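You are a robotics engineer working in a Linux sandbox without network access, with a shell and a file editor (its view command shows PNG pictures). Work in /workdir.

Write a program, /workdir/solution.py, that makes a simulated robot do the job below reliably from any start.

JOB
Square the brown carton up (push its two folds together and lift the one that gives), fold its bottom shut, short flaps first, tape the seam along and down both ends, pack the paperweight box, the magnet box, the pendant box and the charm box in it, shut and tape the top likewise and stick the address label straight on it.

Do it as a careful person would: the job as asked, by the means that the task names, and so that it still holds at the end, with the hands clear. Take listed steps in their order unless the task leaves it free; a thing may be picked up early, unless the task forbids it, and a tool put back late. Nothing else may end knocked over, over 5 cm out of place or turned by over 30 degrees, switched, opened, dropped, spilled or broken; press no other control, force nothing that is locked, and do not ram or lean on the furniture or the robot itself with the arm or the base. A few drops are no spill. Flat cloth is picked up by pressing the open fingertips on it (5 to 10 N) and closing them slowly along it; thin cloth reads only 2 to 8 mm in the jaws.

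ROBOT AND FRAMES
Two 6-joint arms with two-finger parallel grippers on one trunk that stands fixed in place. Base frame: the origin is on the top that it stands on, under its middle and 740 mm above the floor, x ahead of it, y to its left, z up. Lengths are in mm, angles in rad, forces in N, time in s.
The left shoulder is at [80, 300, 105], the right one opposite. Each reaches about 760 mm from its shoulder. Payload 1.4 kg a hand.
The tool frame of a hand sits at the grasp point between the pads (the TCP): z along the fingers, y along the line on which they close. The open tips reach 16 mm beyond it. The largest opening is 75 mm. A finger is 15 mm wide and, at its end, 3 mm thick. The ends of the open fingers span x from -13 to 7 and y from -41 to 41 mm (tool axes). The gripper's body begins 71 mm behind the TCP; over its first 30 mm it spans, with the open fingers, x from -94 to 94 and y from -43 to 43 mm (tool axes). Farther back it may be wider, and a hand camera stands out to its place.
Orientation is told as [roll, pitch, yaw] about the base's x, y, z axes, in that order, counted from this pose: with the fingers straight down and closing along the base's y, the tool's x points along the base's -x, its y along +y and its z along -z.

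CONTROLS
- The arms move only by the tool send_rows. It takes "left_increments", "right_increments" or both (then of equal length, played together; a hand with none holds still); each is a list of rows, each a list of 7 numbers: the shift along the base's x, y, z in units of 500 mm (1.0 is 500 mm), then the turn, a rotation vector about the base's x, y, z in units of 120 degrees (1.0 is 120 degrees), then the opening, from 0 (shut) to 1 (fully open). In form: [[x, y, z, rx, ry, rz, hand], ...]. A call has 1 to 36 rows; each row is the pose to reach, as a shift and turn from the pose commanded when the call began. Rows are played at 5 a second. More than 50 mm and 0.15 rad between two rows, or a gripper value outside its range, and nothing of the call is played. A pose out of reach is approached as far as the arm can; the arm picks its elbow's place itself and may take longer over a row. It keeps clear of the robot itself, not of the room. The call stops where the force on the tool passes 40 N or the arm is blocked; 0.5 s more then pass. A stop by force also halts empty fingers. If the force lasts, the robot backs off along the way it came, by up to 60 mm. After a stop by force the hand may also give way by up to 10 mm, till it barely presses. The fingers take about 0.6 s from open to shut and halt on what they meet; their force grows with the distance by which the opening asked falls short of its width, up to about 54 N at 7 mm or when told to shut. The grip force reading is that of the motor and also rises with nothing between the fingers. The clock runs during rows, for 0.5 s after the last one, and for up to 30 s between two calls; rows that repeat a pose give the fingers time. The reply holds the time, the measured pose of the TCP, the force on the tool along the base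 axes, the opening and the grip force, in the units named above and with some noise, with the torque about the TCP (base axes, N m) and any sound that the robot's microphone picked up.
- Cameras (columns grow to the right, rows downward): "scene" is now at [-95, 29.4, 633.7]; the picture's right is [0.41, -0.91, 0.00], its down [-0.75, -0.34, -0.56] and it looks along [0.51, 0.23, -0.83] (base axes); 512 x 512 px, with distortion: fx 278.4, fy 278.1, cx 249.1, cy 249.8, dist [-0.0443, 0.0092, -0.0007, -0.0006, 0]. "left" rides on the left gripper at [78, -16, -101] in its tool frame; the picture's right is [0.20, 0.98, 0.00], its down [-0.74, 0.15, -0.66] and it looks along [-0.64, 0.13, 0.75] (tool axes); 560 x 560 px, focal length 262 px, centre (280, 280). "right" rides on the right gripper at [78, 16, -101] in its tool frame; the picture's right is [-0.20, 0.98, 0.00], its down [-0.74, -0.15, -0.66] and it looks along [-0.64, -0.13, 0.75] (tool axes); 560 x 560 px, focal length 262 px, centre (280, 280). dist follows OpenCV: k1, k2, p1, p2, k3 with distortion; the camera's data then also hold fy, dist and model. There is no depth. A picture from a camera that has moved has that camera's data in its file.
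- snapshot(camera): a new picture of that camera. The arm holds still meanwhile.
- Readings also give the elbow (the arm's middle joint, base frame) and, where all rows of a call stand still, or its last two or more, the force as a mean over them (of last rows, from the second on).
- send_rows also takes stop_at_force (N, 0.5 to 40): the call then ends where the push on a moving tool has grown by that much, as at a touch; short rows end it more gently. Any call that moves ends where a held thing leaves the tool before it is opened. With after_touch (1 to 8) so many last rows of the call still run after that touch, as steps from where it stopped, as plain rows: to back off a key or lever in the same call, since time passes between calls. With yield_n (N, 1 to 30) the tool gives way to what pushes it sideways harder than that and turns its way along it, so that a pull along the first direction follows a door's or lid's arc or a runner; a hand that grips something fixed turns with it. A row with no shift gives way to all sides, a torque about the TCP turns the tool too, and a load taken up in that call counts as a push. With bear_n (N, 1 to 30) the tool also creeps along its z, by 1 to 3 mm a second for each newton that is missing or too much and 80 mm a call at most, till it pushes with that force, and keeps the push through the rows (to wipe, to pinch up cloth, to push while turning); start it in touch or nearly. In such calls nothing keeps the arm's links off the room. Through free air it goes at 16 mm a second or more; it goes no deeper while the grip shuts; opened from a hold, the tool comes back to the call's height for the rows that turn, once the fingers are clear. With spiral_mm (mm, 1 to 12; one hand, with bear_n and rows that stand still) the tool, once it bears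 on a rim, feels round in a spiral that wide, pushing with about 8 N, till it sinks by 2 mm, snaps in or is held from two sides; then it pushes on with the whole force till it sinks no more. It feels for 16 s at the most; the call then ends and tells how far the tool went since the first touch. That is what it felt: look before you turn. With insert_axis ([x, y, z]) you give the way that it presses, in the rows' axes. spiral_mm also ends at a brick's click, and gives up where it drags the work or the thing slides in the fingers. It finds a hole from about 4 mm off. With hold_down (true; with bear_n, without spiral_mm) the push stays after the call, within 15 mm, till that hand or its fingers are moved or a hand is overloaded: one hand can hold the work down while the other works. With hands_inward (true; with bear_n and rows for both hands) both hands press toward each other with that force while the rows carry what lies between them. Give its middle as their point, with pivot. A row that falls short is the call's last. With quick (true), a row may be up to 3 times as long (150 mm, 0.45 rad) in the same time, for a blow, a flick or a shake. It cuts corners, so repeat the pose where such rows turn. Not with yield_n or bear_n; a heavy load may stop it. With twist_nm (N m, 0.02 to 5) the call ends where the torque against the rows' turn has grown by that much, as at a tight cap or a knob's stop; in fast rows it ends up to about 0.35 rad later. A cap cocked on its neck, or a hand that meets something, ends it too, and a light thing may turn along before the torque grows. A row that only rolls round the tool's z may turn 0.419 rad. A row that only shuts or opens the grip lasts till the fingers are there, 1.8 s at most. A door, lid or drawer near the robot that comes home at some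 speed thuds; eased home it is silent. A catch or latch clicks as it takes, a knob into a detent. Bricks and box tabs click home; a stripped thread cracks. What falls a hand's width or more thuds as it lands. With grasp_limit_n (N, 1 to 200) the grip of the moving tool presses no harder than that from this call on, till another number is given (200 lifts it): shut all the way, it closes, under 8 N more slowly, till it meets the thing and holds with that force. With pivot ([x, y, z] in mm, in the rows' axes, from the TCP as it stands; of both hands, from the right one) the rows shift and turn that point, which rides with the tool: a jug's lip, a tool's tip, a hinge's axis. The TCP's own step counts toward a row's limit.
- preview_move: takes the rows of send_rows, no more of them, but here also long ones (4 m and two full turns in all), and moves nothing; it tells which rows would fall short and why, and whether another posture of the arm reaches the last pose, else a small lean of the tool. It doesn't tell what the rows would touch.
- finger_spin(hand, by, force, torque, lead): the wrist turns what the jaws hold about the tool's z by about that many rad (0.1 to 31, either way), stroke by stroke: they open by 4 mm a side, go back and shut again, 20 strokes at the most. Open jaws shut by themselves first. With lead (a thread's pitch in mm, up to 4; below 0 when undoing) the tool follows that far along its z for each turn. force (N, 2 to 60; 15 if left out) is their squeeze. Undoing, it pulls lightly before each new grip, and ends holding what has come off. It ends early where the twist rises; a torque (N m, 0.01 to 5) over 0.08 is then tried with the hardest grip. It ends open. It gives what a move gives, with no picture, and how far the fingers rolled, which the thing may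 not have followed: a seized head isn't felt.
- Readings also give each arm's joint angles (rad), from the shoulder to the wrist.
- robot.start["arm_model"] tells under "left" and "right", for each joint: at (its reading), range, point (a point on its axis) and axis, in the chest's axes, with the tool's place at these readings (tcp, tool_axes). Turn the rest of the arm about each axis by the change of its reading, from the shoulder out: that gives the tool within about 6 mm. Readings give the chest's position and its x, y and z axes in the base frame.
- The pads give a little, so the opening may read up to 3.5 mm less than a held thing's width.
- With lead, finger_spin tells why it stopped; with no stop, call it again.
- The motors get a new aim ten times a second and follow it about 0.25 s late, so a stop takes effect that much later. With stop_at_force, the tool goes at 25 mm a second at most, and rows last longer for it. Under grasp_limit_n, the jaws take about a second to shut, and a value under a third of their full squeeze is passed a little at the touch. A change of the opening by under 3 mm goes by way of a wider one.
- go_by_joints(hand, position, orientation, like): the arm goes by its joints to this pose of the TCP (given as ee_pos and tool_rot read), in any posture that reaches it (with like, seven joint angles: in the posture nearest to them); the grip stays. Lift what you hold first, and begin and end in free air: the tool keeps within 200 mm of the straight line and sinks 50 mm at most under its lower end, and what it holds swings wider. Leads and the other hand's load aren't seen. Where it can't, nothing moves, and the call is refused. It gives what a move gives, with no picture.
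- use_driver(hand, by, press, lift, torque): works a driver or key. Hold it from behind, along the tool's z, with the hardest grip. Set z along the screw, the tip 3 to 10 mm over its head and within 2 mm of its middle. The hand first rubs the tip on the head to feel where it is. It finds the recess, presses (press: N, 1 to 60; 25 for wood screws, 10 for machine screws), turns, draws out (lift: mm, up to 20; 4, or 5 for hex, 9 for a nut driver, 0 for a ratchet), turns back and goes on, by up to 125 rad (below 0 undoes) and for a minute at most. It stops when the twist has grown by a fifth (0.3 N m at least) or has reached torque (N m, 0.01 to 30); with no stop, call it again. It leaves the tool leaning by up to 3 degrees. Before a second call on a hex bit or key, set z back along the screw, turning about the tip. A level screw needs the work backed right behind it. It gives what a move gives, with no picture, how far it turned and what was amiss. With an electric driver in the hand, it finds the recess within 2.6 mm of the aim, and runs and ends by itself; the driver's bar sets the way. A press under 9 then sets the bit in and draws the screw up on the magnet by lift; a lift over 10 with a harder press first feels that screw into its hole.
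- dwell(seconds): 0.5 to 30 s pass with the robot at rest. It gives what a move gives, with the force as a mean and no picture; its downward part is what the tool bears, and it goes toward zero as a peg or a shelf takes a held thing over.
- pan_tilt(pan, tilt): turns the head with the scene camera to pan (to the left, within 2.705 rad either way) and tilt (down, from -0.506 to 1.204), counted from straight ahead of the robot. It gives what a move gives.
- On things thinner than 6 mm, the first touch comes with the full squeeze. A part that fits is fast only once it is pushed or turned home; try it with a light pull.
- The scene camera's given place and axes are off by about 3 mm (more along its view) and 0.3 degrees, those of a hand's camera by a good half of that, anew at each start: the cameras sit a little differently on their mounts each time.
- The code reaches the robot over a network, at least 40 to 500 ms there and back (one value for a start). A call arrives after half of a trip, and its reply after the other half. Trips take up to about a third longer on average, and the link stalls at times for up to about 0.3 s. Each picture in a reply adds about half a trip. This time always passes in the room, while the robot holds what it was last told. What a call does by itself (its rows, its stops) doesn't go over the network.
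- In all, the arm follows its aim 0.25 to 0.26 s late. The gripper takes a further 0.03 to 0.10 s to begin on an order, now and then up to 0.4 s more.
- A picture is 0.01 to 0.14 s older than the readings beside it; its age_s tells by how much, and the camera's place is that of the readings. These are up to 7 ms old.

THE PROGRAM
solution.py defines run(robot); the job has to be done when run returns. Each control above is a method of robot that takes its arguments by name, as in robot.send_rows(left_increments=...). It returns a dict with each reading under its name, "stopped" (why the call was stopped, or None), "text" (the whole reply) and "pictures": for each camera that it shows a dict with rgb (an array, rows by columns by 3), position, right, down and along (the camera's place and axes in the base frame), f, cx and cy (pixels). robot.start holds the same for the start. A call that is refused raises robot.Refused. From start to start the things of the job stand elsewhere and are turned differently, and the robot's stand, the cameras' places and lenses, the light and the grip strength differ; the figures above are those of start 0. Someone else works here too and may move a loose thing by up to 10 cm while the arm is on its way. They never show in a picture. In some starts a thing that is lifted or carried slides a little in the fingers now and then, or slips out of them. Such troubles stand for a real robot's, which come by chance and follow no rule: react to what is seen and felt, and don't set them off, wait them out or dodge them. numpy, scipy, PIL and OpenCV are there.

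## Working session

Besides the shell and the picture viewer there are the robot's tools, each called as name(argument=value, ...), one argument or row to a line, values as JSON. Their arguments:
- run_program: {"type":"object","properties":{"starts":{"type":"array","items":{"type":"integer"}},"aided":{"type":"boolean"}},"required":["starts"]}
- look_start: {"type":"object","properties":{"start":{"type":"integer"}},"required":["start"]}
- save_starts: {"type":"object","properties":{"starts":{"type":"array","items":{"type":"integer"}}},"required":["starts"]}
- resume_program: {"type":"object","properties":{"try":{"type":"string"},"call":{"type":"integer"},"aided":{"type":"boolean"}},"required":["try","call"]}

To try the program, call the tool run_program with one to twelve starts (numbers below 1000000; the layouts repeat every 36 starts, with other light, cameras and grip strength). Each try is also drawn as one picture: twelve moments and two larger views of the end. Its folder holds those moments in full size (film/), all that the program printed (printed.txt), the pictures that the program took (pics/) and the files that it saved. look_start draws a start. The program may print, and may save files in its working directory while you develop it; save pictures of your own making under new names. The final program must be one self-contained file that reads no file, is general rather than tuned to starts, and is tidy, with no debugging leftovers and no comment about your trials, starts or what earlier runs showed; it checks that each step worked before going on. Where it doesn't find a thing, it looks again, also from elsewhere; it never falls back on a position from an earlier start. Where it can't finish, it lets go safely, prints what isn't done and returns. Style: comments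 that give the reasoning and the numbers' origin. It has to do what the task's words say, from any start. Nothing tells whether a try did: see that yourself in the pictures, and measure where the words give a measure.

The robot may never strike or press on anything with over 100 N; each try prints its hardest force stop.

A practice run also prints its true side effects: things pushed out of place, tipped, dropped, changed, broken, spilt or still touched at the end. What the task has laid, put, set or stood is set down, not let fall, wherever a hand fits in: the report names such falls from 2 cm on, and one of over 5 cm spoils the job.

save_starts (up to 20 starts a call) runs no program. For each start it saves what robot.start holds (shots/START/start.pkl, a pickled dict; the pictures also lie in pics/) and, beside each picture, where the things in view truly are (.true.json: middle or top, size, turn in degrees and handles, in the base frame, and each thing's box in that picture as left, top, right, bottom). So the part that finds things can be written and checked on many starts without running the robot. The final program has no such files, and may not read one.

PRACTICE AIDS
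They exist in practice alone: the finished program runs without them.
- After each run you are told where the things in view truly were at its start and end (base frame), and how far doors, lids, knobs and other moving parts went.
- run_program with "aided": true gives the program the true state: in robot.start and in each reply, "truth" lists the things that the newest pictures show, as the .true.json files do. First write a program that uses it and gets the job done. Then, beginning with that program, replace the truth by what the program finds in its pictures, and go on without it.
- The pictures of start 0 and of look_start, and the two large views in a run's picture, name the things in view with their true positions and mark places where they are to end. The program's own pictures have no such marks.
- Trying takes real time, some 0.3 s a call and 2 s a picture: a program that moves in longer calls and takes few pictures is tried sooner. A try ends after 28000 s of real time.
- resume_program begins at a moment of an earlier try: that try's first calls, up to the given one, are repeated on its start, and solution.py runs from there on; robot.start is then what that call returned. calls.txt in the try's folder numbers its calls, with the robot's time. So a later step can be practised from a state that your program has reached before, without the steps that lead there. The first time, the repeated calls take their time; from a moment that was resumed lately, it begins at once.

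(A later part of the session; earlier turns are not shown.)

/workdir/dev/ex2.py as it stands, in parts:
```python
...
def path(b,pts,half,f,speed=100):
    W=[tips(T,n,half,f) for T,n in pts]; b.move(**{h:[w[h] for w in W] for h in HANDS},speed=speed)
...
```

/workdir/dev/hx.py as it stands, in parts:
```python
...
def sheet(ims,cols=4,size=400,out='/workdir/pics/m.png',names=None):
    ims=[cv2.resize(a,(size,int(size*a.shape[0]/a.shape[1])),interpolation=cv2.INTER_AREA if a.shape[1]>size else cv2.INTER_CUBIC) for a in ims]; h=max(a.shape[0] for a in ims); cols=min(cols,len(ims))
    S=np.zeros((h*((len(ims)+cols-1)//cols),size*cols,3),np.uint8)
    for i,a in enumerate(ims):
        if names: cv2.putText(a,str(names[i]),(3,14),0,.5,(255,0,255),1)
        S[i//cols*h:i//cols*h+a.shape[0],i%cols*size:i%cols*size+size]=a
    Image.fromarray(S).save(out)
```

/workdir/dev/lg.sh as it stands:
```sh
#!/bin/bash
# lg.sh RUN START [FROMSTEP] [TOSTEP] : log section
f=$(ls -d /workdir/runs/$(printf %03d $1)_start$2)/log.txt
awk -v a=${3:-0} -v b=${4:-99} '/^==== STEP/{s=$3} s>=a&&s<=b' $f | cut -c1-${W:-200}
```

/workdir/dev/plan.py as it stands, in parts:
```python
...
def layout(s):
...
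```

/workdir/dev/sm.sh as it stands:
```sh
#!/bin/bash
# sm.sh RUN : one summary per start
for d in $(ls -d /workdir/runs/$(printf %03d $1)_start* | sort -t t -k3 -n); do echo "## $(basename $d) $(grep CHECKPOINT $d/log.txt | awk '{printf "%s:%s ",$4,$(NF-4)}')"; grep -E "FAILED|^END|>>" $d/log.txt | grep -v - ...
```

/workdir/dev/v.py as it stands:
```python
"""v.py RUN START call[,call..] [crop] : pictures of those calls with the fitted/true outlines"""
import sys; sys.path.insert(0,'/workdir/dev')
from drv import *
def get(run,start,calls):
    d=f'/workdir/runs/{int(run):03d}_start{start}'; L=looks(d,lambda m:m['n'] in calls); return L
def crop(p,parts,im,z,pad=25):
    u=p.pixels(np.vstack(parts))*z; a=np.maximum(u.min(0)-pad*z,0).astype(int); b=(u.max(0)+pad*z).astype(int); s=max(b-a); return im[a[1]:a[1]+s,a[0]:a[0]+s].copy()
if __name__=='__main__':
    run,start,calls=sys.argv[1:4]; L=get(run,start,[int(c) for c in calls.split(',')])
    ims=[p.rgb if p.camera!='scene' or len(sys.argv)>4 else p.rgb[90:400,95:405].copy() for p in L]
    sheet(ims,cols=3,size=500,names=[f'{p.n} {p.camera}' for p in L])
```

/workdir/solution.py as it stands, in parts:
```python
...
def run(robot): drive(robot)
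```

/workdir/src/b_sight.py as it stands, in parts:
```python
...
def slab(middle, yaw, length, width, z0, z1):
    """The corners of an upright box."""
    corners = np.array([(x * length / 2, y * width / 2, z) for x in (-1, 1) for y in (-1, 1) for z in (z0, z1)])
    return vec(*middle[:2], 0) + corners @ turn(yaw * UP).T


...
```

resume_program(
  try="085_start13",
  call=241,
  aided=true,
)

```text
start 13: the program ran to its end; ended at 1015 s after 314 calls; force stops 0; side effects: none; picture: runs/087_start13/film.png
truly, at the start (base frame, mm): brown carton middle [247.0, -187.0, 2.0], turned 98.0 degrees; paperweight box middle [182.0, -502.0, 28.0], turned -129.0 degrees; brown carton inside top [292.0, -181.0, 74.0], turned 98.0 degrees; magnet box middle [115.0, -576.0, 28.0], turned -137.0 degrees; pendant box middle [257.0, -568.0, 28.0], turned -134.0 degrees; charm box middle [190.0, -643.0, 28.0], turned -126.0 degrees; address label middle [277.0, 312.0, 75.0], turned 121.0 degrees; brown carton left bottom flap middle [333.0, -205.0, 8.0], turned to 0.0 degrees (shut 90.0, open 0.0); label feeder middle [254.0, 299.0, 38.0], turned 121.0 degrees; brown carton front bottom flap middle [333.0, -175.0, 2.0], turned to 0.0 degrees (shut 90.0, open 0.0); brown carton left wall middle [252.0, -217.0, 8.0], turned to 2.0 degrees (shut 90.0, open 0.0); brown carton left top flap middle [170.0, -229.0, 8.0], turned to 0.0 degrees (shut 90.0, open 0.0); brown carton front top flap middle [162.0, -199.0, 2.0], turned to 0.0 degrees (shut 90.0, open 0.0); red tape gun middle [208.0, 115.0, 29.0], turned -175.0 degrees; brown carton back bottom flap middle [313.0, -37.0, 11.0], turned to 0.0 degrees (shut 90.0, open 0.0); brown carton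 back wall middle [228.0, -49.0, 11.0], turned to 178.0 degrees (shut 90.0, open 0.0)
truly, at the end (base frame, mm): brown carton middle [316.0, -139.0, 52.0], turned -170.0 degrees; address label middle [304.0, -73.0, 105.0], turned 97.0 degrees; label feeder middle [255.0, 299.0, 38.0], turned 121.0 degrees; goods board middle [186.0, -572.0, 4.0], turned -132.0 degrees; brown carton front top flap middle [309.0, -104.0, 103.0], turned to 90.3 degrees (shut 90.0, open 0.0); brown carton right top flap middle [235.0, -80.0, 99.0], turned to 91.1 degrees (shut 90.0, open 0.0); red tape gun middle [210.0, 118.0, 29.0], turned -176.0 degrees; brown carton right wall middle [200.0, -87.0, 52.0], turned to 87.8 degrees (shut 90.0, open 0.0); brown carton back top flap middle [291.0, -34.0, 103.0], turned to 90.1 degrees (shut 90.0, open 0.0)
truly, parts that move: brown carton left bottom flap turns from 90 (shut) to 0 (open) degrees: 0 at the start, 0 to 153.9 on the way, 89.7 at the end; brown carton front bottom flap turns from 90 (shut) to 0 (open) degrees: 0 at the start, -1.4 to 90.4 on the way, 90 at the end; brown carton left wall turns from 90 (shut) to 0 (open) degrees: 2 at the start, 2 to 135 on the way, 87.8 at the end; brown carton left top flap turns from 90 (shut) to 0 (open) degrees: 0 at the start, -1.5 to 126.9 on the way, 90 at the end; brown carton front top flap turns from 90 (shut) to 0 (open) degrees: 0 at the start, 0 to 90.4 on the way, 90.3 at the end; brown carton back bottom flap turns from 90 (shut) to 0 (open) degrees: 0 at the start, -1.5 to 90.4 on the way, 90 at the end; brown carton back wall turns from 90 (shut) to 0 (open) degrees: 178 at the start, 45 to 178 on the way, 92.2 at the end; brown carton back top flap turns from 90 (shut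) to 0 (open) degrees: 0 at the start, -1.5 to 90.3 on the way, 90.1 at the end
```

```bash
cd /workdir; dev/sm.sh 87; cut -c1-330 /tmp/mock.txt
```

```text
## 087_start13 10:328 11:340 12:362 13:416 14:443 15:552 
END [300. -69.  52.] a=10 ez=[ -0.  -0. 100.] th=88 bt=90 ft=90 rt=91
0 [5] fold_short_flaps.l.fixed=-0 fold_short_flaps.r.fixed=5 [7] roll_tape.r.fixed=5 [9] pack_one.r.limit=4 [10] fold_short_flaps.r.fixed=-9 [12] roll_tape.r.fixed=5 [13] stick_label.r.fixed=-8
1 [5] fold_short_flaps.l.fixed=-0 fold_short_flaps.r.fixed=5 [7] roll_tape.r.fixed=5 [9] pack_one.r.limit=4 [10] fold_short_flaps.r.fixed=-9 [12] roll_tape.r.fixed=5 [13] stick_label.r.fixed=-8
2 [3] open_carton.l.gun=5 [5] fold_short_flaps.l.fixed=-0 fold_short_flaps.r.fixed=5 [7] roll_tape.r.fixed=5 [9] pack_one.r.limit=4 [10] fold_short_flaps.r.fixed=-9 [12] roll_tape.r.fixed=5 [13] stick_label.r.fixed=-8
3 [5] fold_short_flaps.l.fixed=-0 fold_short_flaps.r.fixed=5 [7] roll_tape.r.fixed=5 [9] pack_one.r.limit=4 [10] fold_short_flaps.r.fixed=-9 [12] roll_tape.r.fixed=5 [13] stick_label.r.fixed=-8
4 [5] fold_short_flaps.l.fixed=-0 fold_short_flaps.r.fixed=5 [7] pick_up.l.label=4 roll_tape.r.fixed=5 put_gun.l.label=4 [9] pack_one.r.limit=4 [10] fold_short_flaps.r.fixed=-9 [12] pick_up.l.label=4 roll_tape.r.fixed=5 put_gun.l.label=4 [13] stick_label.r.fixed=-8
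5 [5] fold_short_flaps.l.fixed=-0 fold_short_flaps.r.fixed=5 [7] roll_tape.r.fixed=5 [9] pack_one.r.limit=4 [10] fold_short_flaps.r.fixed=-9 [12] roll_tape.r.fixed=5 [13] stick_label.r.fixed=-8
6 [5] fold_short_flaps.l.fixed=-1 fold_short_flaps.r.fixed=7 [7] roll_tape.r.fixed=5 [9] pack_one.r.limit=7 [10] fold_short_flaps.r.fixed=-9 [12] roll_tape.r.fixed=5 [13] stick_label.l.limit=5 stick_label.r.fixed=-8
7 [5] fold_short_flaps.l.fixed=-1 fold_short_flaps.r.fixed=7 [7] roll_tape.r.fixed=5 [9] pack_one.r.limit=8 [10] fold_short_flaps.r.fixed=-9 [12] roll_tape.r.fixed=5 [13] stick_label.l.limit=4 stick_label.r.fixed=-8
8 [3] open_carton.l.gun=-6 [5] fold_short_flaps.l.fixed=-0 fold_short_flaps.r.fixed=5 [7] roll_tape.r.fixed=5 [9] pack_one.r.limit=4 [10] fold_short_flaps.r.fixed=-9 [12] roll_tape.r.fixed=5 [13] stick_label.r.fixed=-8
9 [5] fold_short_flaps.l.fixed=-0 fold_short_flaps.r.fixed=5 [7] roll_tape.r.fixed=5 [9] pack_one.r.limit=4 [10] fold_short_flaps.r.fixed=-9 [12] roll_tape.r.fixed=5 [13] stick_label.r.fixed=-8
10 [5] fold_short_flaps.l.fixed=-3 [7] roll_tape.r.fixed=5 [8] tumble*.r.limit=4 tumble.r.limit=5 [9] pack_one.r.limit=4 [10] fold_short_flaps.r.fixed=-8 [12] roll_tape.r.fixed=5 [13] stick_label.r.fixed=-8
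11 [5] fold_short_flaps.l.fixed=-0 fold_short_flaps.r.fixed=5 [7] roll_tape.r.fixed=5 [9] pack_one.r.limit=4 [10] fold_short_flaps.r.fixed=-9 [12] roll_tape.r.fixed=5 [13] stick_label.r.fixed=-8
12 [5] fold_short_flaps.l.fixed=-0 fold_short_flaps.r.fixed=5 [7] pick_up.l.label=4 roll_tape.r.fixed=5 put_gun.l.label=4 [9] pack_one.r.limit=4 [10] fold_short_flaps.r.fixed=-9 [12] pick_up.l.label=4 roll_tape.r.fixed=5 put_gun.l.label=4 [13] stick_label.r.fixed=-8
13 [5] fold_short_flaps.l.fixed=-0 fold_short_flaps.r.fixed=5 [7] roll_tape.r.fixed=5 [9] pack_one.r.limit=4 [10] fold_short_flaps.r.fixed=-9 [12] roll_tape.r.fixed=5 [13] stick_label.r.fixed=-8
14 [5] fold_short_flaps.l.fixed=-0 fold_short_flaps.r.fixed=5 [7] pick_up.l.label=4 roll_tape.r.fixed=5 put_gun.l.label=4 [9] pack_one.r.limit=4 [10] fold_short_flaps.r.fixed=-9 [12] pick_up.l.label=4 roll_tape.r.fixed=5 put_gun.l.label=4 [13] stick_label.r.fixed=-8
15 [5] fold_short_flaps.l.fixed=-0 fold_short_flaps.r.fixed=5 [7] roll_tape.r.fixed=5 [9] pack_one.r.limit=4 [10] fold_short_flaps.r.fixed=-9 [12] roll_tape.r.fixed=5 [13] stick_label.r.fixed=-8
16 [1] pick_up.l.label=4 [5] fold_short_flaps.l.fixed=-3 [7] roll_tape.r.fixed=5 [8]  !!tumble: the right hand cannot reach [ 322. -177.   98.] [-0.2 -0.4  2.9 -0.1 -1.4 -2.2]
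17 [5] fold_short_flaps.l.fixed=-0 fold_short_flaps.r.fixed=5 [7] roll_tape.r.fixed=5 [9] pack_one.r.limit=4 [10] fold_short_flaps.r.fixed=-9 [12] roll_tape.r.fixed=5 [13] stick_label.r.fixed=-8
18 [5] fold_short_flaps.l.fixed=0 fold_short_flaps.r.fixed=5 [7] roll_tape.r.fixed=5 [9] pack_one.r.limit=7 [10] fold_short_flaps.r.fixed=-9 [12] roll_tape.r.fixed=5 [13] stick_label.l.limit=5 stick_label.r.fixed=-8
19 [2] drag.r.colum=-20 [3] open_carton.r.paper=5 open_carton.r.magne=-33 open_carton.r.penda=-20 open_carton.r.charm=-20 open_carton.r.board=-10 set_creases.r.magne=-23 set_creases.r.board=0 [5] fold_short_flaps.l.fixed=0 fold_short_flaps.r.fixed=5 [7] pick_up.l.label=2 roll_tape.r.fixed=5 put_gun.l.label=2 [9] pack_one.r.limit
20 [5] fold_short_flaps.l.fixed=-0 fold_short_flaps.r.fixed=5 [7] roll_tape.r.fixed=5 [9] pack_one.r.limit=4 [10] fold_short_flaps.r.fixed=-9 [12] roll_tape.r.fixed=5 [13] stick_label.r.fixed=-8
21 [5] fold_short_flaps.l.fixed=-0 fold_short_flaps.r.fixed=5 [7] roll_tape.r.fixed=5 [9] pack_one.r.limit=4 [10] fold_short_flaps.r.fixed=-9 [12] roll_tape.r.fixed=5 [13] stick_label.r.fixed=-8
22 [5] fold_short_flaps.l.fixed=-3 [7] roll_tape.r.fixed=5 [8]  !!tumble: the right hand cannot reach [ 322. -178.   98.] [-0.2 -0.4  2.9 -0.1 -1.4 -2.2]
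23 [5] fold_short_flaps.l.fixed=-0 fold_short_flaps.r.fixed=5 [7] roll_tape.r.fixed=5 [9] pack_one.r.limit=4 [10] fold_short_flaps.r.fixed=-9 [12] roll_tape.r.fixed=5 [13] stick_label.r.fixed=-8
24 [5] fold_short_flaps.l.fixed=-0 fold_short_flaps.r.fixed=5 [7] roll_tape.r.fixed=5 [9] pack_one.r.limit=4 [10] fold_short_flaps.r.fixed=-9 [12] roll_tape.r.fixed=5 [13] stick_label.r.fixed=-8
25 [5] fold_short_flaps.l.fixed=-0 fold_short_flaps.r.fixed=5 [7] roll_tape.r.fixed=5 [9] pack_one.r.limit=4 [10] fold_short_flaps.r.fixed=-9 [12] roll_tape.r.fixed=5 [13] stick_label.r.fixed=-8
26 [5] fold_short_flaps.l.fixed=-0 fold_short_flaps.r.fixed=5 [7] pick_up.l.label=4 roll_tape.r.fixed=5 put_gun.l.label=4 [9] pack_one.r.limit=4 [10] fold_short_flaps.r.fixed=-9 [12] pick_up.l.label=4 roll_tape.r.fixed=5 put_gun.l.label=4 [13] stick_label.r.fixed=-8
27 [5] fold_short_flaps.l.fixed=-0 fold_short_flaps.r.fixed=5 [7] roll_tape.r.fixed=5 [9] pack_one.r.limit=4 [10] fold_short_flaps.r.fixed=-9 [12] roll_tape.r.fixed=5 [13] stick_label.r.fixed=-8
28 [5] fold_short_flaps.l.fixed=-0 fold_short_flaps.r.fixed=5 [7] roll_tape.r.fixed=5 [9] pack_one.r.limit=4 [10] fold_short_flaps.r.fixed=-9 [12] roll_tape.r.fixed=5 [13] stick_label.r.fixed=-8
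29 [1] pick_up.l.label=4 [5] fold_short_flaps.l.fixed=-3 [7] roll_tape.r.fixed=5 [8]  !!tumble: the right hand cannot reach [ 322. -177.   98.] [-0.2 -0.4  2.9 -0.1 -1.4 -2.2]
30 [5] fold_short_flaps.l.fixed=-1 fold_short_flaps.r.fixed=7 [7] roll_tape.r.fixed=5 [9] pack_one.r.limit=8 [10] fold_short_flaps.r.fixed=-9 [12] roll_tape.r.fixed=5 [13] stick_label.l.limit=4 stick_label.r.fixed=-8
31 [5] fold_short_flaps.l.fixed=1 fold_short_flaps.r.fixed=4 [7] roll_tape.r.fixed=5 [10] fold_short_flaps.r.fixed=-10 [12] roll_tape.r.fixed=5 [13] stick_label.l.limit=4 stick_label.r.fixed=-8
32 [5] fold_short_flaps.l.fixed=-2 fold_short_flaps.r.fixed=7 [7] roll_tape.r.fixed=5 [10] fold_short_flaps.r.fixed=-10 [12] roll_tape.r.fixed=5 [13] stick_label.r.fixed=-8
33 [3] open_carton.l.gun=4 [5] fold_short_flaps.l.fixed=0 fold_short_flaps.r.fixed=5 [7] roll_tape.r.fixed=5 [9] pack_one.r.limit=7 [10] fold_short_flaps.r.fixed=-9 [12] roll_tape.r.fixed=5 [13] stick_label.l.limit=5 stick_label.r.fixed=-8
34 [5] fold_short_flaps.l.fixed=-0 fold_short_flaps.r.fixed=5 [7] roll_tape.r.fixed=5 [9] pack_one.r.limit=6 [10] fold_short_flaps.r.fixed=-9 [12] roll_tape.r.fixed=5 [13] stick_label.l.limit=6 stick_label.r.fixed=-8
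35 [5] fold_short_flaps.l.fixed=1 fold_short_flaps.r.fixed=4 [7] roll_tape.r.fixed=5 [10] fold_short_flaps.r.fixed=-10 [12] roll_tape.r.fixed=5 [13] stick_label.l.limit=4 stick_label.r.fixed=-8
```

View /workdir/runs/087_start13/film.png

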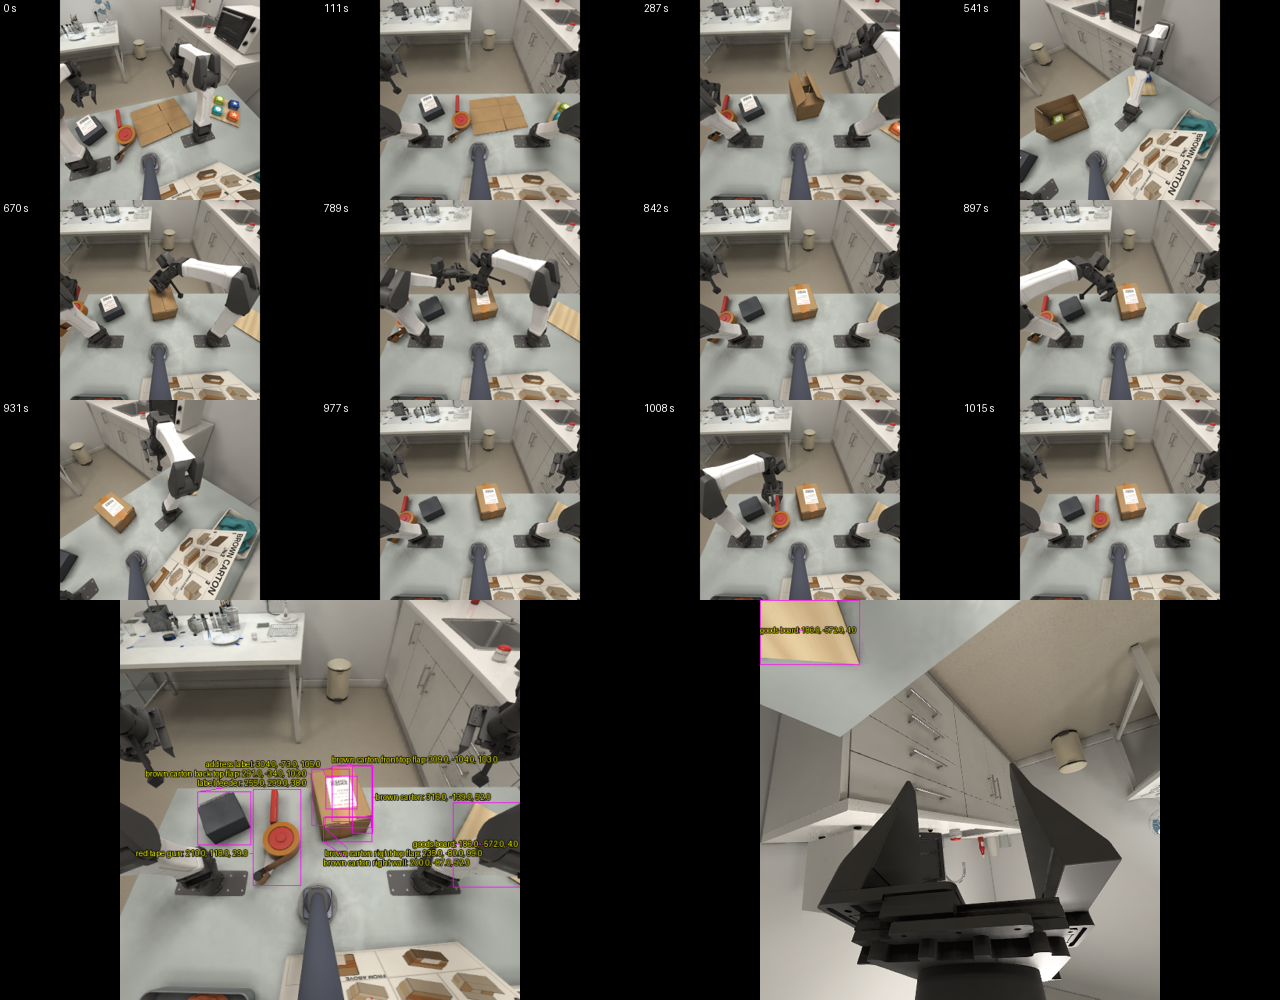

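```bash
cd /workdir && W=170 dev/lg.sh 87 13 9 15 | grep -v -E "pick_up|put_gun" 
```

```text
==== STEP 9 packing the goods
242 418s swing:284 L [333 420 225] off[3 -0 -5] 1d F[0 0 -0] g0
243 421s swing:284 R [277 -102 201] off[-1 0 -2] 1d F[-1 -3 -4] g59
244 422s swing:285 R [309 -100 151] off[-1 -0 5] 1d F[0 0 2] g59
245 424s swing:286 R [310 -100 150] off[-0 -1 4] 1d F[-1 0 2] g2
246 428s swing:289 R [352 -45 150] off[3 3 4] 2d F[-2 -1 0] g2
247 428s swing:290 R [352 -45 150] off[3 3 4] 2d F[-2 -0 -0] g2
248 429s swing:290 R [352 -45 150] off[5 7 4] 2d F[3 3 2] g2
249 431s swing:292 R [350 -48 149] off[3 4 3] 1d F[0 1 1] g39
250 432s swing:293 R [338 -82 196] off[-0 1 -7] 1d F[-1 1 -2] g39
251 SEE swing:294 carton [282. -22.] [75. -1.  0. -0.  2.] ov 0.99 | true [282. -21.  52.] a=74 ez=[  0.   0. 100.] th=88 bb=90 fb=90 lb=90 rb=90
252 434s pack:256 L [333 420 226] off[3 0 -4] 1d F[0 -1 -0] g0
253 SEE pack_one:236 carton [282. -22.] [75. -1.  0.  0.  2.] ov 0.99 | true [282. -21.  52.] a=74 ez=[  0.   0. 100.] th=88 bb=90 fb=90 lb=90 rb=90
264 450s pack_one:241 R [177 -498 118] off[-0 1 -6] 1d F[-1 2 -4] g54
265 454s pack_one:242 R [256 -2 223] off[-1 -2 -2] 19d F[-3 -3 -5] g54
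266 456s pack_one:243 R [250 13 110] off[-1 -4 0] 1d F[-3 -3 -2] g54
267 459s pack_one:244 R [254 37 42] off[2 -1 4] 1d F[1 -0 -0] g54
268 460s pack_one:246 R [253 36 42] off[1 -2 4] 0d F[-0 -2 0] g62
269 464s pack_one:249 R [253 -10 204] off[0 4 -1] 15d F[-1 0 -2] g50
271 SEE pack_one:236 carton [284. -13.] [74. -2.  0. -1.  2.] ov 0.99 | true [283. -13.  52.] a=74 ez=[ -0.   0. 100.] th=88 fb=90 lb=90 rb=90
282 481s pack_one:241 R [110 -571 119] off[-0 2 -5] 1d F[0 2 -3] g52
283 486s pack_one:242 R [251 -20 227] off[0 -1 2] 20d F[1 -0 -0] g52
284 488s pack_one:243 R [238 -32 109] off[0 -1 -1] 1d F[1 1 1] g52
285 490s pack_one:244 R [239 -13 43] off[1 -0 5] 1d F[0 1 2] g52
286 492s pack_one:246 R [238 -13 43] off[1 -0 5] 1d F[0 2 0] g62
287 495s pack_one:249 R [252 -4 199] off[-3 2 -6] 15d F[0 1 -0] g50
289 SEE pack_one:236 carton [284.  -8.] [73. -6.  0. -1.  2.] ov 0.99 | true [284.  -8.  52.] a=73 ez=[ -0.   0. 100.] th=88 fb=90 lb=90 rb=90
300 512s pack_one:241 R [250 -564 118] off[-0 1 -6] 0d F[0 -2 -1] g51
301 519s pack_one:242 R [317 -0 231] off[-0 2 6] 19d F[-0 -0 1] g51
302 521s pack_one:243 R [326  7 111] off[-5 -3 1] 0d F[-1 -2 -1] g51
303 524s pack_one:244 R [343 26 45] off[1 -1 7] 0d F[0 -1 0] g51
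304 525s pack_one:246 R [342 26 45] off[1 -1 7] 0d F[-0 -1 0] g62
305 528s pack_one:249 R [315 -14 203] off[2 2 -2] 14d F[2 1 0] g50
307 SEE pack_one:236 carton [284.  -1.] [72. -5.  0. -1.  2.] ov 0.92 | true [283.   0.  52.] a=72 ez=[ -0.   0. 100.] th=88 fb=90 lb=90 rb=90
319 551s pack_one:241 R [196 -639 115] off[0 0 -9] 1d F[1 2 -3] g52
320 559s pack_one:242 R [308 -24 230] off[-0 0 5] 18d F[-1 -2 -1] g52
321 561s pack_one:243 R [311 -41 110] off[-2 0 0] 1d F[0 1 -0] g52
322 564s pack_one:244 R [324 -26 43] off[1 -0 5] 0d F[0 -0 1] g52
323 565s pack_one:246 R [324 -26 43] off[1 -0 5] 0d F[1 0 1] g62
324 568s pack_one:249 R [311 -9 198] off[-1 1 -7] 13d F[2 2 1] g50
325 573s pack:260 R [330 -420 230] off[-0 0 0] 1d F[-1 0 -0] g50
327 SEE pack:261 carton [284.  -1.] [72. -5.  0. -1.  2.] ov 0.87 | true [283.   0.  53.] a=72 ez=[  0.   0. 100.] th=88 lb=90 rb=90
CHECKPOINT before step 10 folding the short top flaps call 328 t 576.6 cpu 4
==== STEP 10 folding the short top flaps
329 581s fold_short_flaps:318 L [326 127 155] off[2 2 2] 8d F[2 -0 2] g0
330 584s fold_short_flaps:318 R [246 -127 154] off[2 -1 1] 1d F[2 -2 3] g0
331 CONFIRM carton [284.  -1.] [72. -5.  0. -1.  2.] ov 0.88 was [284.  -1.] [72. -5.  0. -1.  2.]
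332 588s fold_short_flaps:320 L [296 45 97] off[-3 0 6] 1d F[2 -0 5] g0 R [267 -47 92] off[-2 -1 1] 1d F[-1 -1 2] g0
333 589s fold_short_flaps:325 L [304 56 71] off[2 -0 6] 1d F[-1 -1 3] g0
334 590s fold_short_flaps:327 L [300 46 84] off[2 1 -6] 2d F[2 -2 2] g0
335 593s fold_short_flaps:325 R [256 -89 48] off[-0 -2 2] 0d F[-1 -0 0] g0
336 595s fold_short_flaps:327 R [263 -55 80] off[-7 -9 -11] 4d F[1 3 2] g0
337 597s fold_short_flaps:328 L [314 101 162] off[-2 1 -2] 1d F[-3 -1 -3] g0 R [253 -100 164] off[1 1 1] 0d F[-2 2 -2] g0
338 599s fold_short_flaps:329 L [319 148 215] off[3 -2 1] 23d F[1 -1 1] g0 R [251 -151 210] off[-1 0 -4] 1d F[-2 3 -3] g0
339 SEE fold_short_flaps:332 carton [283.  -4.] [72. -1.  0. 85.  2.] ov 0.90 | true [282.  -3.  52.] a=72 ez=[  0.  -0. 100.] th=88 lt=66 rt=91
CHECKPOINT before step 11 folding the long top flaps call 340 t 600.5 cpu 4
==== STEP 11 folding the long top flaps
341 605s swing:284 L [328 417 223] off[-2 -3 -7] 2d F[-1 -1 -2] g0
342 607s swing:284 R [205 -14 203] off[1 -0 0] 1d F[-1 -3 -3] g61
343 608s swing:285 R [214 17 152] off[-0 -1 6] 1d F[0 -1 1] g61
344 610s swing:286 R [215 17 151] off[0 -1 5] 1d F[1 0 3] g2
345 613s swing:289 R [272 42 150] off[-5 3 4] 2d F[-1 -1 -0] g2
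346 614s swing:290 R [272 42 150] off[-5 3 4] 2d F[-2 -3 -0] g2
347 614s swing:290 R [277 39 150] off[-4 3 4] 1d F[-1 -1 -1] g2
348 616s swing:292 R [279 38 149] off[-3 2 3] 1d F[-1 -0 0] g40
349 618s swing:293 R [250 28 194] off[0 0 -8] 1d F[1 -0 -3] g40
350 SEE swing:294 carton [295. -27.] [16. -1. -0. 85.  2.] ov 0.89 | true [295. -27.  52.] a=16 ez=[ -0.  -0. 100.] th=88 lb=90 lt=66 rt=91
351 622s fold_long_flaps:358 R [324 -121 160] off[1 3 6] 1d F[0 1 1] g0
352 625s fold_long_flaps:358 L [333 59 195] off[-1 2 -0] 16d F[-2 2 -2] g50
353 627s fold_long_flaps:359 L [336 45 96] off[-4 9 1] 1d F[-4 5 -1] g50
354 629s fold:347 R [302 -56 143] off[-1 -1 10] 2d F[3 -5 8] g0
355 631s fold:351 R [300 -41 116] off[-0 5 12] 3d F[-1 1 8] g0
356 633s fold_long_flaps:363 L [336 56 187] off[2 -2 -8] 14d F[-1 -0 -2] g50
357 636s fold_long_flaps:364 L [267 69 157] off[0 -0 3] 0d F[0 -1 2] g0
358 638s fold:347 L [279  3 135] off[-7 2 2] 2d F[-4 5 3] g0
359 640s fold:351 L [283 -7 100] off[-7 1 -5] 2d F[-3 -0 5] g0
360 643s fold_long_flaps:370 L [261 90 195] off[1 0 -6] 1d F[-1 -2 -2] g0 R [322 -145 195] off[-0 0 -6] 6d F[-1 1 -2] g0
361 SEE fold_long_flaps:372 carton [297. -22.] [11. 43. 43. 87.  2.] ov 0.92 | true [296. -21.  52.] a=10 ez=[ -0.   0. 100.] th=88 bt=46 ft=46 lb=90 lt=88 rt=91
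CHECKPOINT before step 12 taping the top call 362 t 644.8 cpu 5
==== STEP 12 taping the top
373 659s take_gun:49 L [246 483 117] off[0 0 -5] 0d F[0 0 -6] g22
374 662s hold_shut:111 R [355 -12 179] off[-1 -1 5] 0d F[-2 -2 -1] g75
375 663s hold_shut:112 R [355 -11 164] off[-0 -1 2] 0d F[2 0 1] g75
376 664s hold_shut:112 R [355 -11 164] off[-1 -1 2] 0d F[0 0 1] g75
377 668s hold_shut:113 R [346 -16 95] off[-10 -6 -9] 3d F[-0 1 14] g52
379 SEE hold_shut:116 carton [296. -22.] [11. 90. 90. 90.  1.] ov 0.97 | true [295. -21.  52.] a=10 ez=[ -0.  -0. 100.] th=88 bt=90 ft=90 rt=91
380 676s roll_tape:141 L [154 -49 151] off[6 0 7] 1d F[-1 1 -4] g22
383 679s roll_tape:143 L [160 -50 53] off[1 -2 7] 1d F[0 0 -2] g22
384 680s roll_tape:143 L [160 -49 46] off[2 -3 7] 1d F[1 0 -2] g22
  >> 385 heard: rip, snap, rip
385 682s roll_tape:146 L [186 -47 48] off[3 -3 2] 1d F[-7 -3 -6] g22 R [345 -15 95] off[-12 -5 -9] 3d F[-1 0 15] g52
  >> 386 heard: snap, rip, rip
386 685s roll_tape:149 L [186 -46 90] off[1 -3 -4] 0d F[-8 -2 -6] g22
387 686s roll_tape:158 L [221 -42 127] off[36 1 23] 8d F[-1 1 -8] g22
  >> 388 heard: rip
388 688s roll_tape:163 L [230 -26 110] off[7 9 -9] 3d F[-0 2 2] g22 R [346 -16 95] off[-10 -6 -9] 3d F[-2 0 14] g52
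  >> 389 heard: rip
389 690s roll_tape:166 L [249 -29 109] off[5 3 -1] 2d F[-3 -0 2] g22
390 693s let_go_of_top:122 R [381 -138 167] off[1 -1 -7] 1d F[0 -0 -3] g52
  >> 391 heard: rip, rip, rip, rip
391 698s roll_tape:170 L [359 -14 110] off[15 -1 -1] 4d F[-6 0 0] g22
392 700s roll_tape:172 R [246 -56 137] off[-0 -0 3] 0d F[2 2 2] g30
393 702s roll_tape:173 R [237 -71 102] off[-10 -15 -2] 4d F[0 -1 15] g30
  >> 394 heard: rip
394 704s roll_tape:174 L [394 -4 110] off[1 -1 -0] 2d F[-7 1 1] g22
395 708s roll_tape:178 L [428  1 79] off[4 -2 7] 2d F[0 -0 -3] g22
  >> 396 heard: rip
396 710s roll_tape:181 L [402  3 80] off[-6 3 0] 2d F[8 1 -5] g22 R [238 -72 101] off[-9 -15 -3] 4d F[-6 -2 17] g30
  >> 397 heard: rip, snap, rip
397 715s roll_tape:183 L [400  0 33] off[-3 2 -4] 2d F[10 1 -4] g22
  >> 398 heard: snap
398 716s roll_tape:189 L [400 -0 40] off[-2 1 -2] 3d F[12 1 -4] g22
399 718s roll_tape:192 L [407 -3 43] off[4 -2 1] 2d F[-4 1 -4] g22 R [236 -71 102] off[-11 -15 -2] 4d F[-2 -2 17] g30
400 720s roll_tape:194 L [433  5 147] off[6 1 -7] 0d F[-0 -1 -6] g22
401 722s let_go_of_top:122 R [271 -185 171] off[-0 -1 -3] 1d F[-1 1 -1] g30
415 SEE tape:203 carton [297. -22.] [11. 89. 89. 90.  2.] ov 0.97 | true [295. -21.  52.] a=10 ez=[ -0.  -0. 100.] th=88 bt=90 ft=90 rt=91
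CHECKPOINT before step 13 sticking the label on call 416 t 742.8 cpu 7
==== STEP 13 sticking the label on
417 SEE stick_label:275 carton [297. -22.] [11. 88. 89. 90.  2.] ov 0.97 | true [295. -21.  52.] a=10 ez=[ -0.  -0. 100.] th=88 bt=90 ft=90 rt=91
418 747s stick_label:288 R [327 -416 227] off[-3 4 -3] 1d F[-1 0 -4] g30
419 749s stick_label:288 L [301 389 153] off[-2 -0 -1] 11d F[0 -3 -2] g30
421 SEE stick_label:289 label [275. 311.] [32.] ov 0.88 | true [277.0, 312.0, 75.0] 121.0 tilt 0
422 751s stick_label:291 L [301 387 105] off[-0 1 3] 1d F[0 1 2] g30
423 752s stick_label:291 L [301 386 101] off[-0 1 3] 1d F[-0 -0 1] g30
424 754s stick_label:292 L [316 361 71] off[-2 2 -3] 1d F[1 3 0] g30
425 755s stick_label:293 L [305 352 72] off[0 1 -2] 1d F[1 2 0] g30
426 756s stick_label:293 L [305 351 73] off[-0 1 -3] 1d F[1 2 0] g30
427 757s stick_label:294 L [305 352 79] off[0 2 4] 1d F[-1 3 2] g0
428 761s stick_label:295 L [305 350 210] off[0 0 -5] 16d F[0 -1 -3] g0
429 765s stick_label:297 L [341  3 209] off[3 1 5] 1d F[0 0 2] g0
430 766s stick_label:298 L [341  1 158] off[2 -0 4] 1d F[1 0 2] g0
431 767s stick_label:298 L [339  2 154] off[2 0 4] 1d F[1 0 2] g0
432 769s stick_label:299 L [340  2 125] off[3 0 4] 1d F[2 -1 0] g0
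433 773s stick_label:308 R [263 -31 155] off[-0 -2 1] 1d F[1 -0 -0] g30
434 775s stick_label:309 R [258 -38 101] off[-5 -10 -3] 3d F[2 1 7] g29
435 777s stick_label:310 L [339  2 123] off[3 0 2] 0d F[0 0 0] g14
436 781s stick_label:311 L [375 27 198] off[0 -1 -7] 1d F[2 -2 -2] g14
437 784s stick_label:313 R [280 -31 100] off[-8 -7 -4] 3d F[1 2 7] g29
438 787s stick_label:313 R [306 -26 100] off[-7 -7 -4] 3d F[1 0 7] g29
439 789s stick_label:313 R [330 -21 99] off[-6 -7 -5] 3d F[2 1 9] g29
440 791s stick_label:314 R [336 -15 175] off[-0 -0 1] 1d F[-4 -4 -4] g30
441 794s stick_label:315 L [331 418 226] off[1 -2 -4] 1d F[-2 -1 -4] g14
442 798s stick_label:315 R [331 -418 230] off[1 2 -0] 1d F[-0 -0 0] g30
CHECKPOINT before step 14 putting the board and the gun back call 443 t 799.6 cpu 8
==== STEP 14 putting the board and the gun back
445 803s find:84 L [331 419 227] off[1 -1 -3] 1d F[0 -0 -2] g14
446 804s find:84 R [331 -418 230] off[1 2 -0] 1d F[1 -0 1] g30
453 821s find:82 L [204 112 274] off[0 1 1] 1d F[1 0 1] g75
455 827s find:84 L [330 419 229] off[-0 -1 -1] 1d F[-3 -2 -2] g75
456 831s find:82 R [300 -220 249] off[-0 -0 2] 1d F[0 0 -0] g72
458 836s find:84 R [331 -418 229] off[1 2 -1] 0d F[-2 1 -2] g72
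465 855s find:82 L [251 471 244] off[0 -1 3] 2d F[0 -0 2] g75
467 859s find:82 L [127 556 176] off[-3 -2 1] 1d F[-2 -4 -1] g75
469 861s find:84 L [330 421 230] off[0 1 -0] 1d F[1 1 3] g75
470 863s find:82 R [120 -499 148] off[0 1 5] 1d F[-0 1 1] g72
472 866s find:82 R [189 -411 163] off[-2 -1 2] 1d F[-0 -1 -0] g72
474 868s find:84 R [330 -421 227] off[0 -1 -3] 1d F[-1 0 -3] g72
480 SEE shove_carton:326 carton [297. -22.] [10.  0. 76. 90.  2.] ov 0.57 | true [295. -21.  52.] a=10 ez=[ -0.  -0. 100.] th=88 bt=90 ft=90 rt=91
481 887s shove_carton:338 R [330 -420 228] off[0 -0 -2] 1d F[1 -1 -0] g72
482 890s shove_carton:338 L [281 77 129] off[2 2 4] 1d F[0 1 0] g75
483 892s shove_carton:339 L [280 55 52] off[-3 5 -3] 1d F[-2 3 -2] g75
484 894s shove_carton:340 L [281 17 53] off[-3 7 -2] 1d F[-2 4 -0] g75
485 895s shove_carton:340 L [283 10 53] off[-3 7 -2] 1d F[-2 5 -1] g75
486 896s shove_carton:341 L [276 50 138] off[-1 0 -7] 1d F[-1 -0 -3] g75
488 903s find:84 L [332 418 224] off[2 -2 -6] 1d F[0 -1 -2] g75
489 904s find:84 R [330 -420 229] off[0 -0 -1] 1d F[0 -1 0] g72
496 918s find:82 L [376 121 261] off[-2 1 4] 1d F[1 0 1] g75
498 923s find:84 L [329 416 224] off[-1 -4 -6] 2d F[2 1 1] g75
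499 926s find:82 R [209 -281 193] off[-0 -1 0] 2d F[-1 1 1] g72
501 929s find:84 R [329 -417 225] off[-1 3 -5] 1d F[-2 1 -4] g72
508 946s find:82 L [176 425 216] off[2 -2 2] 1d F[-2 -2 -0] g75
510 950s find:82 L [219 450 274] off[0 1 0] 1d F[2 -0 2] g75
512 954s find:84 L [328 419 228] off[-2 -1 -2] 1d F[-0 -1 -1] g75
513 958s find:82 R [208 -446 204] off[-0 1 -0] 1d F[0 -2 0] g72
515 966s find:82 R [313 -504 196] off[-1 0 4] 1d F[1 -0 1] g72
517 970s find:84 R [329 -419 225] off[-1 1 -5] 2d F[2 -2 1] g72
523 SEE shove_carton:326 carton [301. -70.] [10. -7. 76. 90.  1.] ov 0.62 | true [300. -69.  53.] a=10 ez=[ -0.  -0. 100.] th=88 bt=90 ft=90 rt=91
525 SEE tidy_up:350 gun [207. 458.] [192.] ov 0.80 | true [208.0, 459.0, 29.0] -168.0 tilt 0
535 993s take_gun:49 L [243 483 117] off[1 -1 -5] 0d F[-0 -0 -6] g22
548 SEE tidy_up:350 gun [212. 117.] [-175.] ov 0.85 | true [210.0, 118.0, 29.0] -176.0 tilt 0
549 SEE tidy_up:350 gun [212. 117.] [-175.] ov 0.86 | true [210.0, 118.0, 29.0] -176.0 tilt 0
550 1011s tidy_up:353 L [328 419 224] off[-2 -1 -6] 2d F[-1 -1 -4] g60
551 1012s tidy_up:353 R [329 -420 228] off[-1 0 -2] 1d F[1 0 0] g72
CHECKPOINT before step 15 end call 552 t 1013.6 cpu 56
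END [300. -69.  52.] a=10 ez=[ -0.  -0. 100.] th=88 bt=90 ft=90 rt=91
```

```bash
cd /workdir
UPTO=5 python3 dev/plan.py 19 | cut -c1-300; UPTO=5 python3 dev/plan.py 8 | cut -c1-200; python3 - <<'E'
import sys; sys.path.insert(0,'/workdir/dev')
from plan import *
for n in range(36):
    P,t=layout(n); print(n,t,*[f'{k[:3]} {P[k][0]:.0f},{P[k][1]:.0f},{P[k][2]/DEG:.0f}' for k in ('carton','gun','label','board')])
E
```

```text
1 make_room 17 10 0 [226. 203.]  
2 lay_flat_carton 37 20 1 [ 285. -240.] drag.r.colum=-20 
3 square_up 72 38 1 [285. -76.] open_carton.r.paper=5 open_carton.r.magne=-33 open_carton.r.penda=-20 open_carton.r.charm=-20 open_carton.r.board=-10 set_creases.r.magne=-23 set_creases.r.board=0 
tumble [('left', 135, 0, 0, -22), ('left', 150, 6, 0, -22), ('left', 150, 6, 0, -42), ('left', 195, 15, 0, -22), ('left', 195, 15, 0, -42)]
4 stand_on_top_flaps 97 49 3 [305. -23.]  
1 make_room 17 10 0 [237. 225.]  
2 lay_flat_carton 33 20 1 [305. 100.]  
3 square_up 65 38 1 [305.  41.] open_carton.l.gun=-6 
tumble [('left', 195, 27, 0, -30), ('left', 195, 27, 0, -50), ('left', 210, 38, 0, -50), ('left', 210, 39, 0, -30), ('right', 135, 281, 0, -30)]
4 stand_on_top_flaps 90 49 3 [305. -30.]  
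0 (395, -365, 920) car 198,293,99 gun 175,523,176 lab 318,682,-9 boa 248,-72,-163
1 (450, -365, 920) car 233,264,119 gun 254,518,-178 lab 277,712,38 boa 277,-170,-107
2 (420, -365, 920) car 296,242,94 gun 224,468,-176 lab 319,660,31 boa 302,-94,102
3 (425, -770, 520) car 173,-215,-169 gun 227,92,-177 lab 239,286,-25 boa 267,-506,-174
4 (395, -365, 920) car 226,280,90 gun 192,535,180 lab 258,675,0 boa 210,-145,-91
5 (395, -365, 920) car 221,293,92 gun 175,533,-179 lab 282,682,-5 boa 284,-1,2
6 (395, -365, 920) car 214,291,97 gun 174,530,-173 lab 247,696,-18 boa 262,-33,-23
7 (395, -365, 920) car 249,278,92 gun 187,518,175 lab 243,685,-6 boa 233,-108,65
8 (400, -365, 920) car 237,225,99 gun 200,472,176 lab 308,623,-1 boa 251,-95,74
9 (395, -365, 920) car 232,274,91 gun 180,514,-178 lab 266,705,18 boa 212,-32,96
10 (415, -925, 375) car 246,-230,176 gun 219,-23,174 lab 331,150,15 boa 146,-552,20
11 (395, -365, 920) car 215,284,77 gun 130,521,-178 lab 237,704,-8 boa 190,-58,79
12 (395, -365, 920) car 226,280,90 gun 192,535,180 lab 258,675,0 boa 253,-38,79
13 (405, -770, 520) car 237,-118,98 gun 208,115,-175 lab 277,312,31 boa 186,-572,-132
14 (395, -365, 920) car 226,280,90 gun 192,535,180 lab 258,675,0 boa 176,-37,-179
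15 (395, -365, 920) car 224,279,98 gun 175,518,175 lab 256,685,9 boa 243,-76,-166
16 (440, -925, 375) car 260,-316,87 gun 242,-15,180 lab 308,125,0 boa 276,-679,49
17 (495, -365, 920) car 327,278,100 gun 299,517,-176 lab 298,688,-18 boa 214,-33,-178
18 (395, -365, 920) car 270,282,71 gun 164,511,-178 lab 251,690,10 boa 244,-94,-68
19 (410, -365, 920) car 226,203,101 gun 214,436,-178 lab 242,586,-14 boa 257,-150,156
20 (420, -365, 920) car 207,280,106 gun 224,533,-175 lab 221,691,-5 boa 191,-71,105
21 (500, -365, 920) car 259,275,101 gun 302,518,-177 lab 346,689,-8 boa 354,-43,-107
22 (425, -925, 375) car 247,-262,82 gun 225,-15,180 lab 324,129,-5 boa 243,-701,-36
23 (395, -365, 920) car 278,275,76 gun 169,523,-180 lab 306,704,11 boa 230,-54,-173
24 (395, -365, 920) car 212,273,102 gun 194,521,-168 lab 302,705,-6 boa 229,-134,-167
25 (395, -365, 920) car 209,229,98 gun 189,509,-178 lab 274,691,9 boa 207,-115,-172
26 (395, -365, 920) car 226,280,90 gun 192,535,180 lab 258,675,0 boa 263,-83,73
27 (395, -365, 920) car 200,299,92 gun 165,537,-179 lab 312,691,4 boa 182,-68,-2
28 (395, -365, 920) car 175,246,103 gun 152,472,177 lab 230,631,-32 boa 249,-68,-90
29 (440, -925, 375) car 276,-270,90 gun 242,-15,180 lab 308,125,0 boa 280,-668,-139
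30 (405, -365, 920) car 260,271,74 gun 209,521,174 lab 197,679,-1 boa 244,-59,-115
31 (395, -365, 920) car 194,279,91 gun 191,519,-177 lab 219,705,3 boa 260,-116,-53
32 (450, -925, 375) car 194,-296,129 gun 254,-20,-175 lab 324,153,0 boa 293,-670,20
33 (395, -365, 920) car 194,270,92 gun 188,516,171 lab 209,712,19 boa 229,-85,-157
34 (410, -365, 920) car 177,311,173 gun 212,504,179 lab 231,680,-15 boa 252,-120,-159
35 (395, -365, 920) car 277,271,76 gun 192,520,-175 lab 250,705,11 boa 234,-76,146
```

```bash
cd /workdir && cat > dev/k7.py <<'E'
import sys; sys.path.insert(0,'/workdir/dev')
from v import *
L=get(87,13,[415,550,553,554,555,523]); ims=[]
for p in L:
    if p.camera=='scene':
        im=cv2.resize(p.rgb,None,fx=4,fy=4,interpolation=cv2.INTER_CUBIC); ims.append(crop(p,[slab((300,-50),0,210,200,0,104)],im,4,5))
sheet(ims[:3],cols=3,size=520)
E
python3 dev/k7.py
```

```text
(no output)
```

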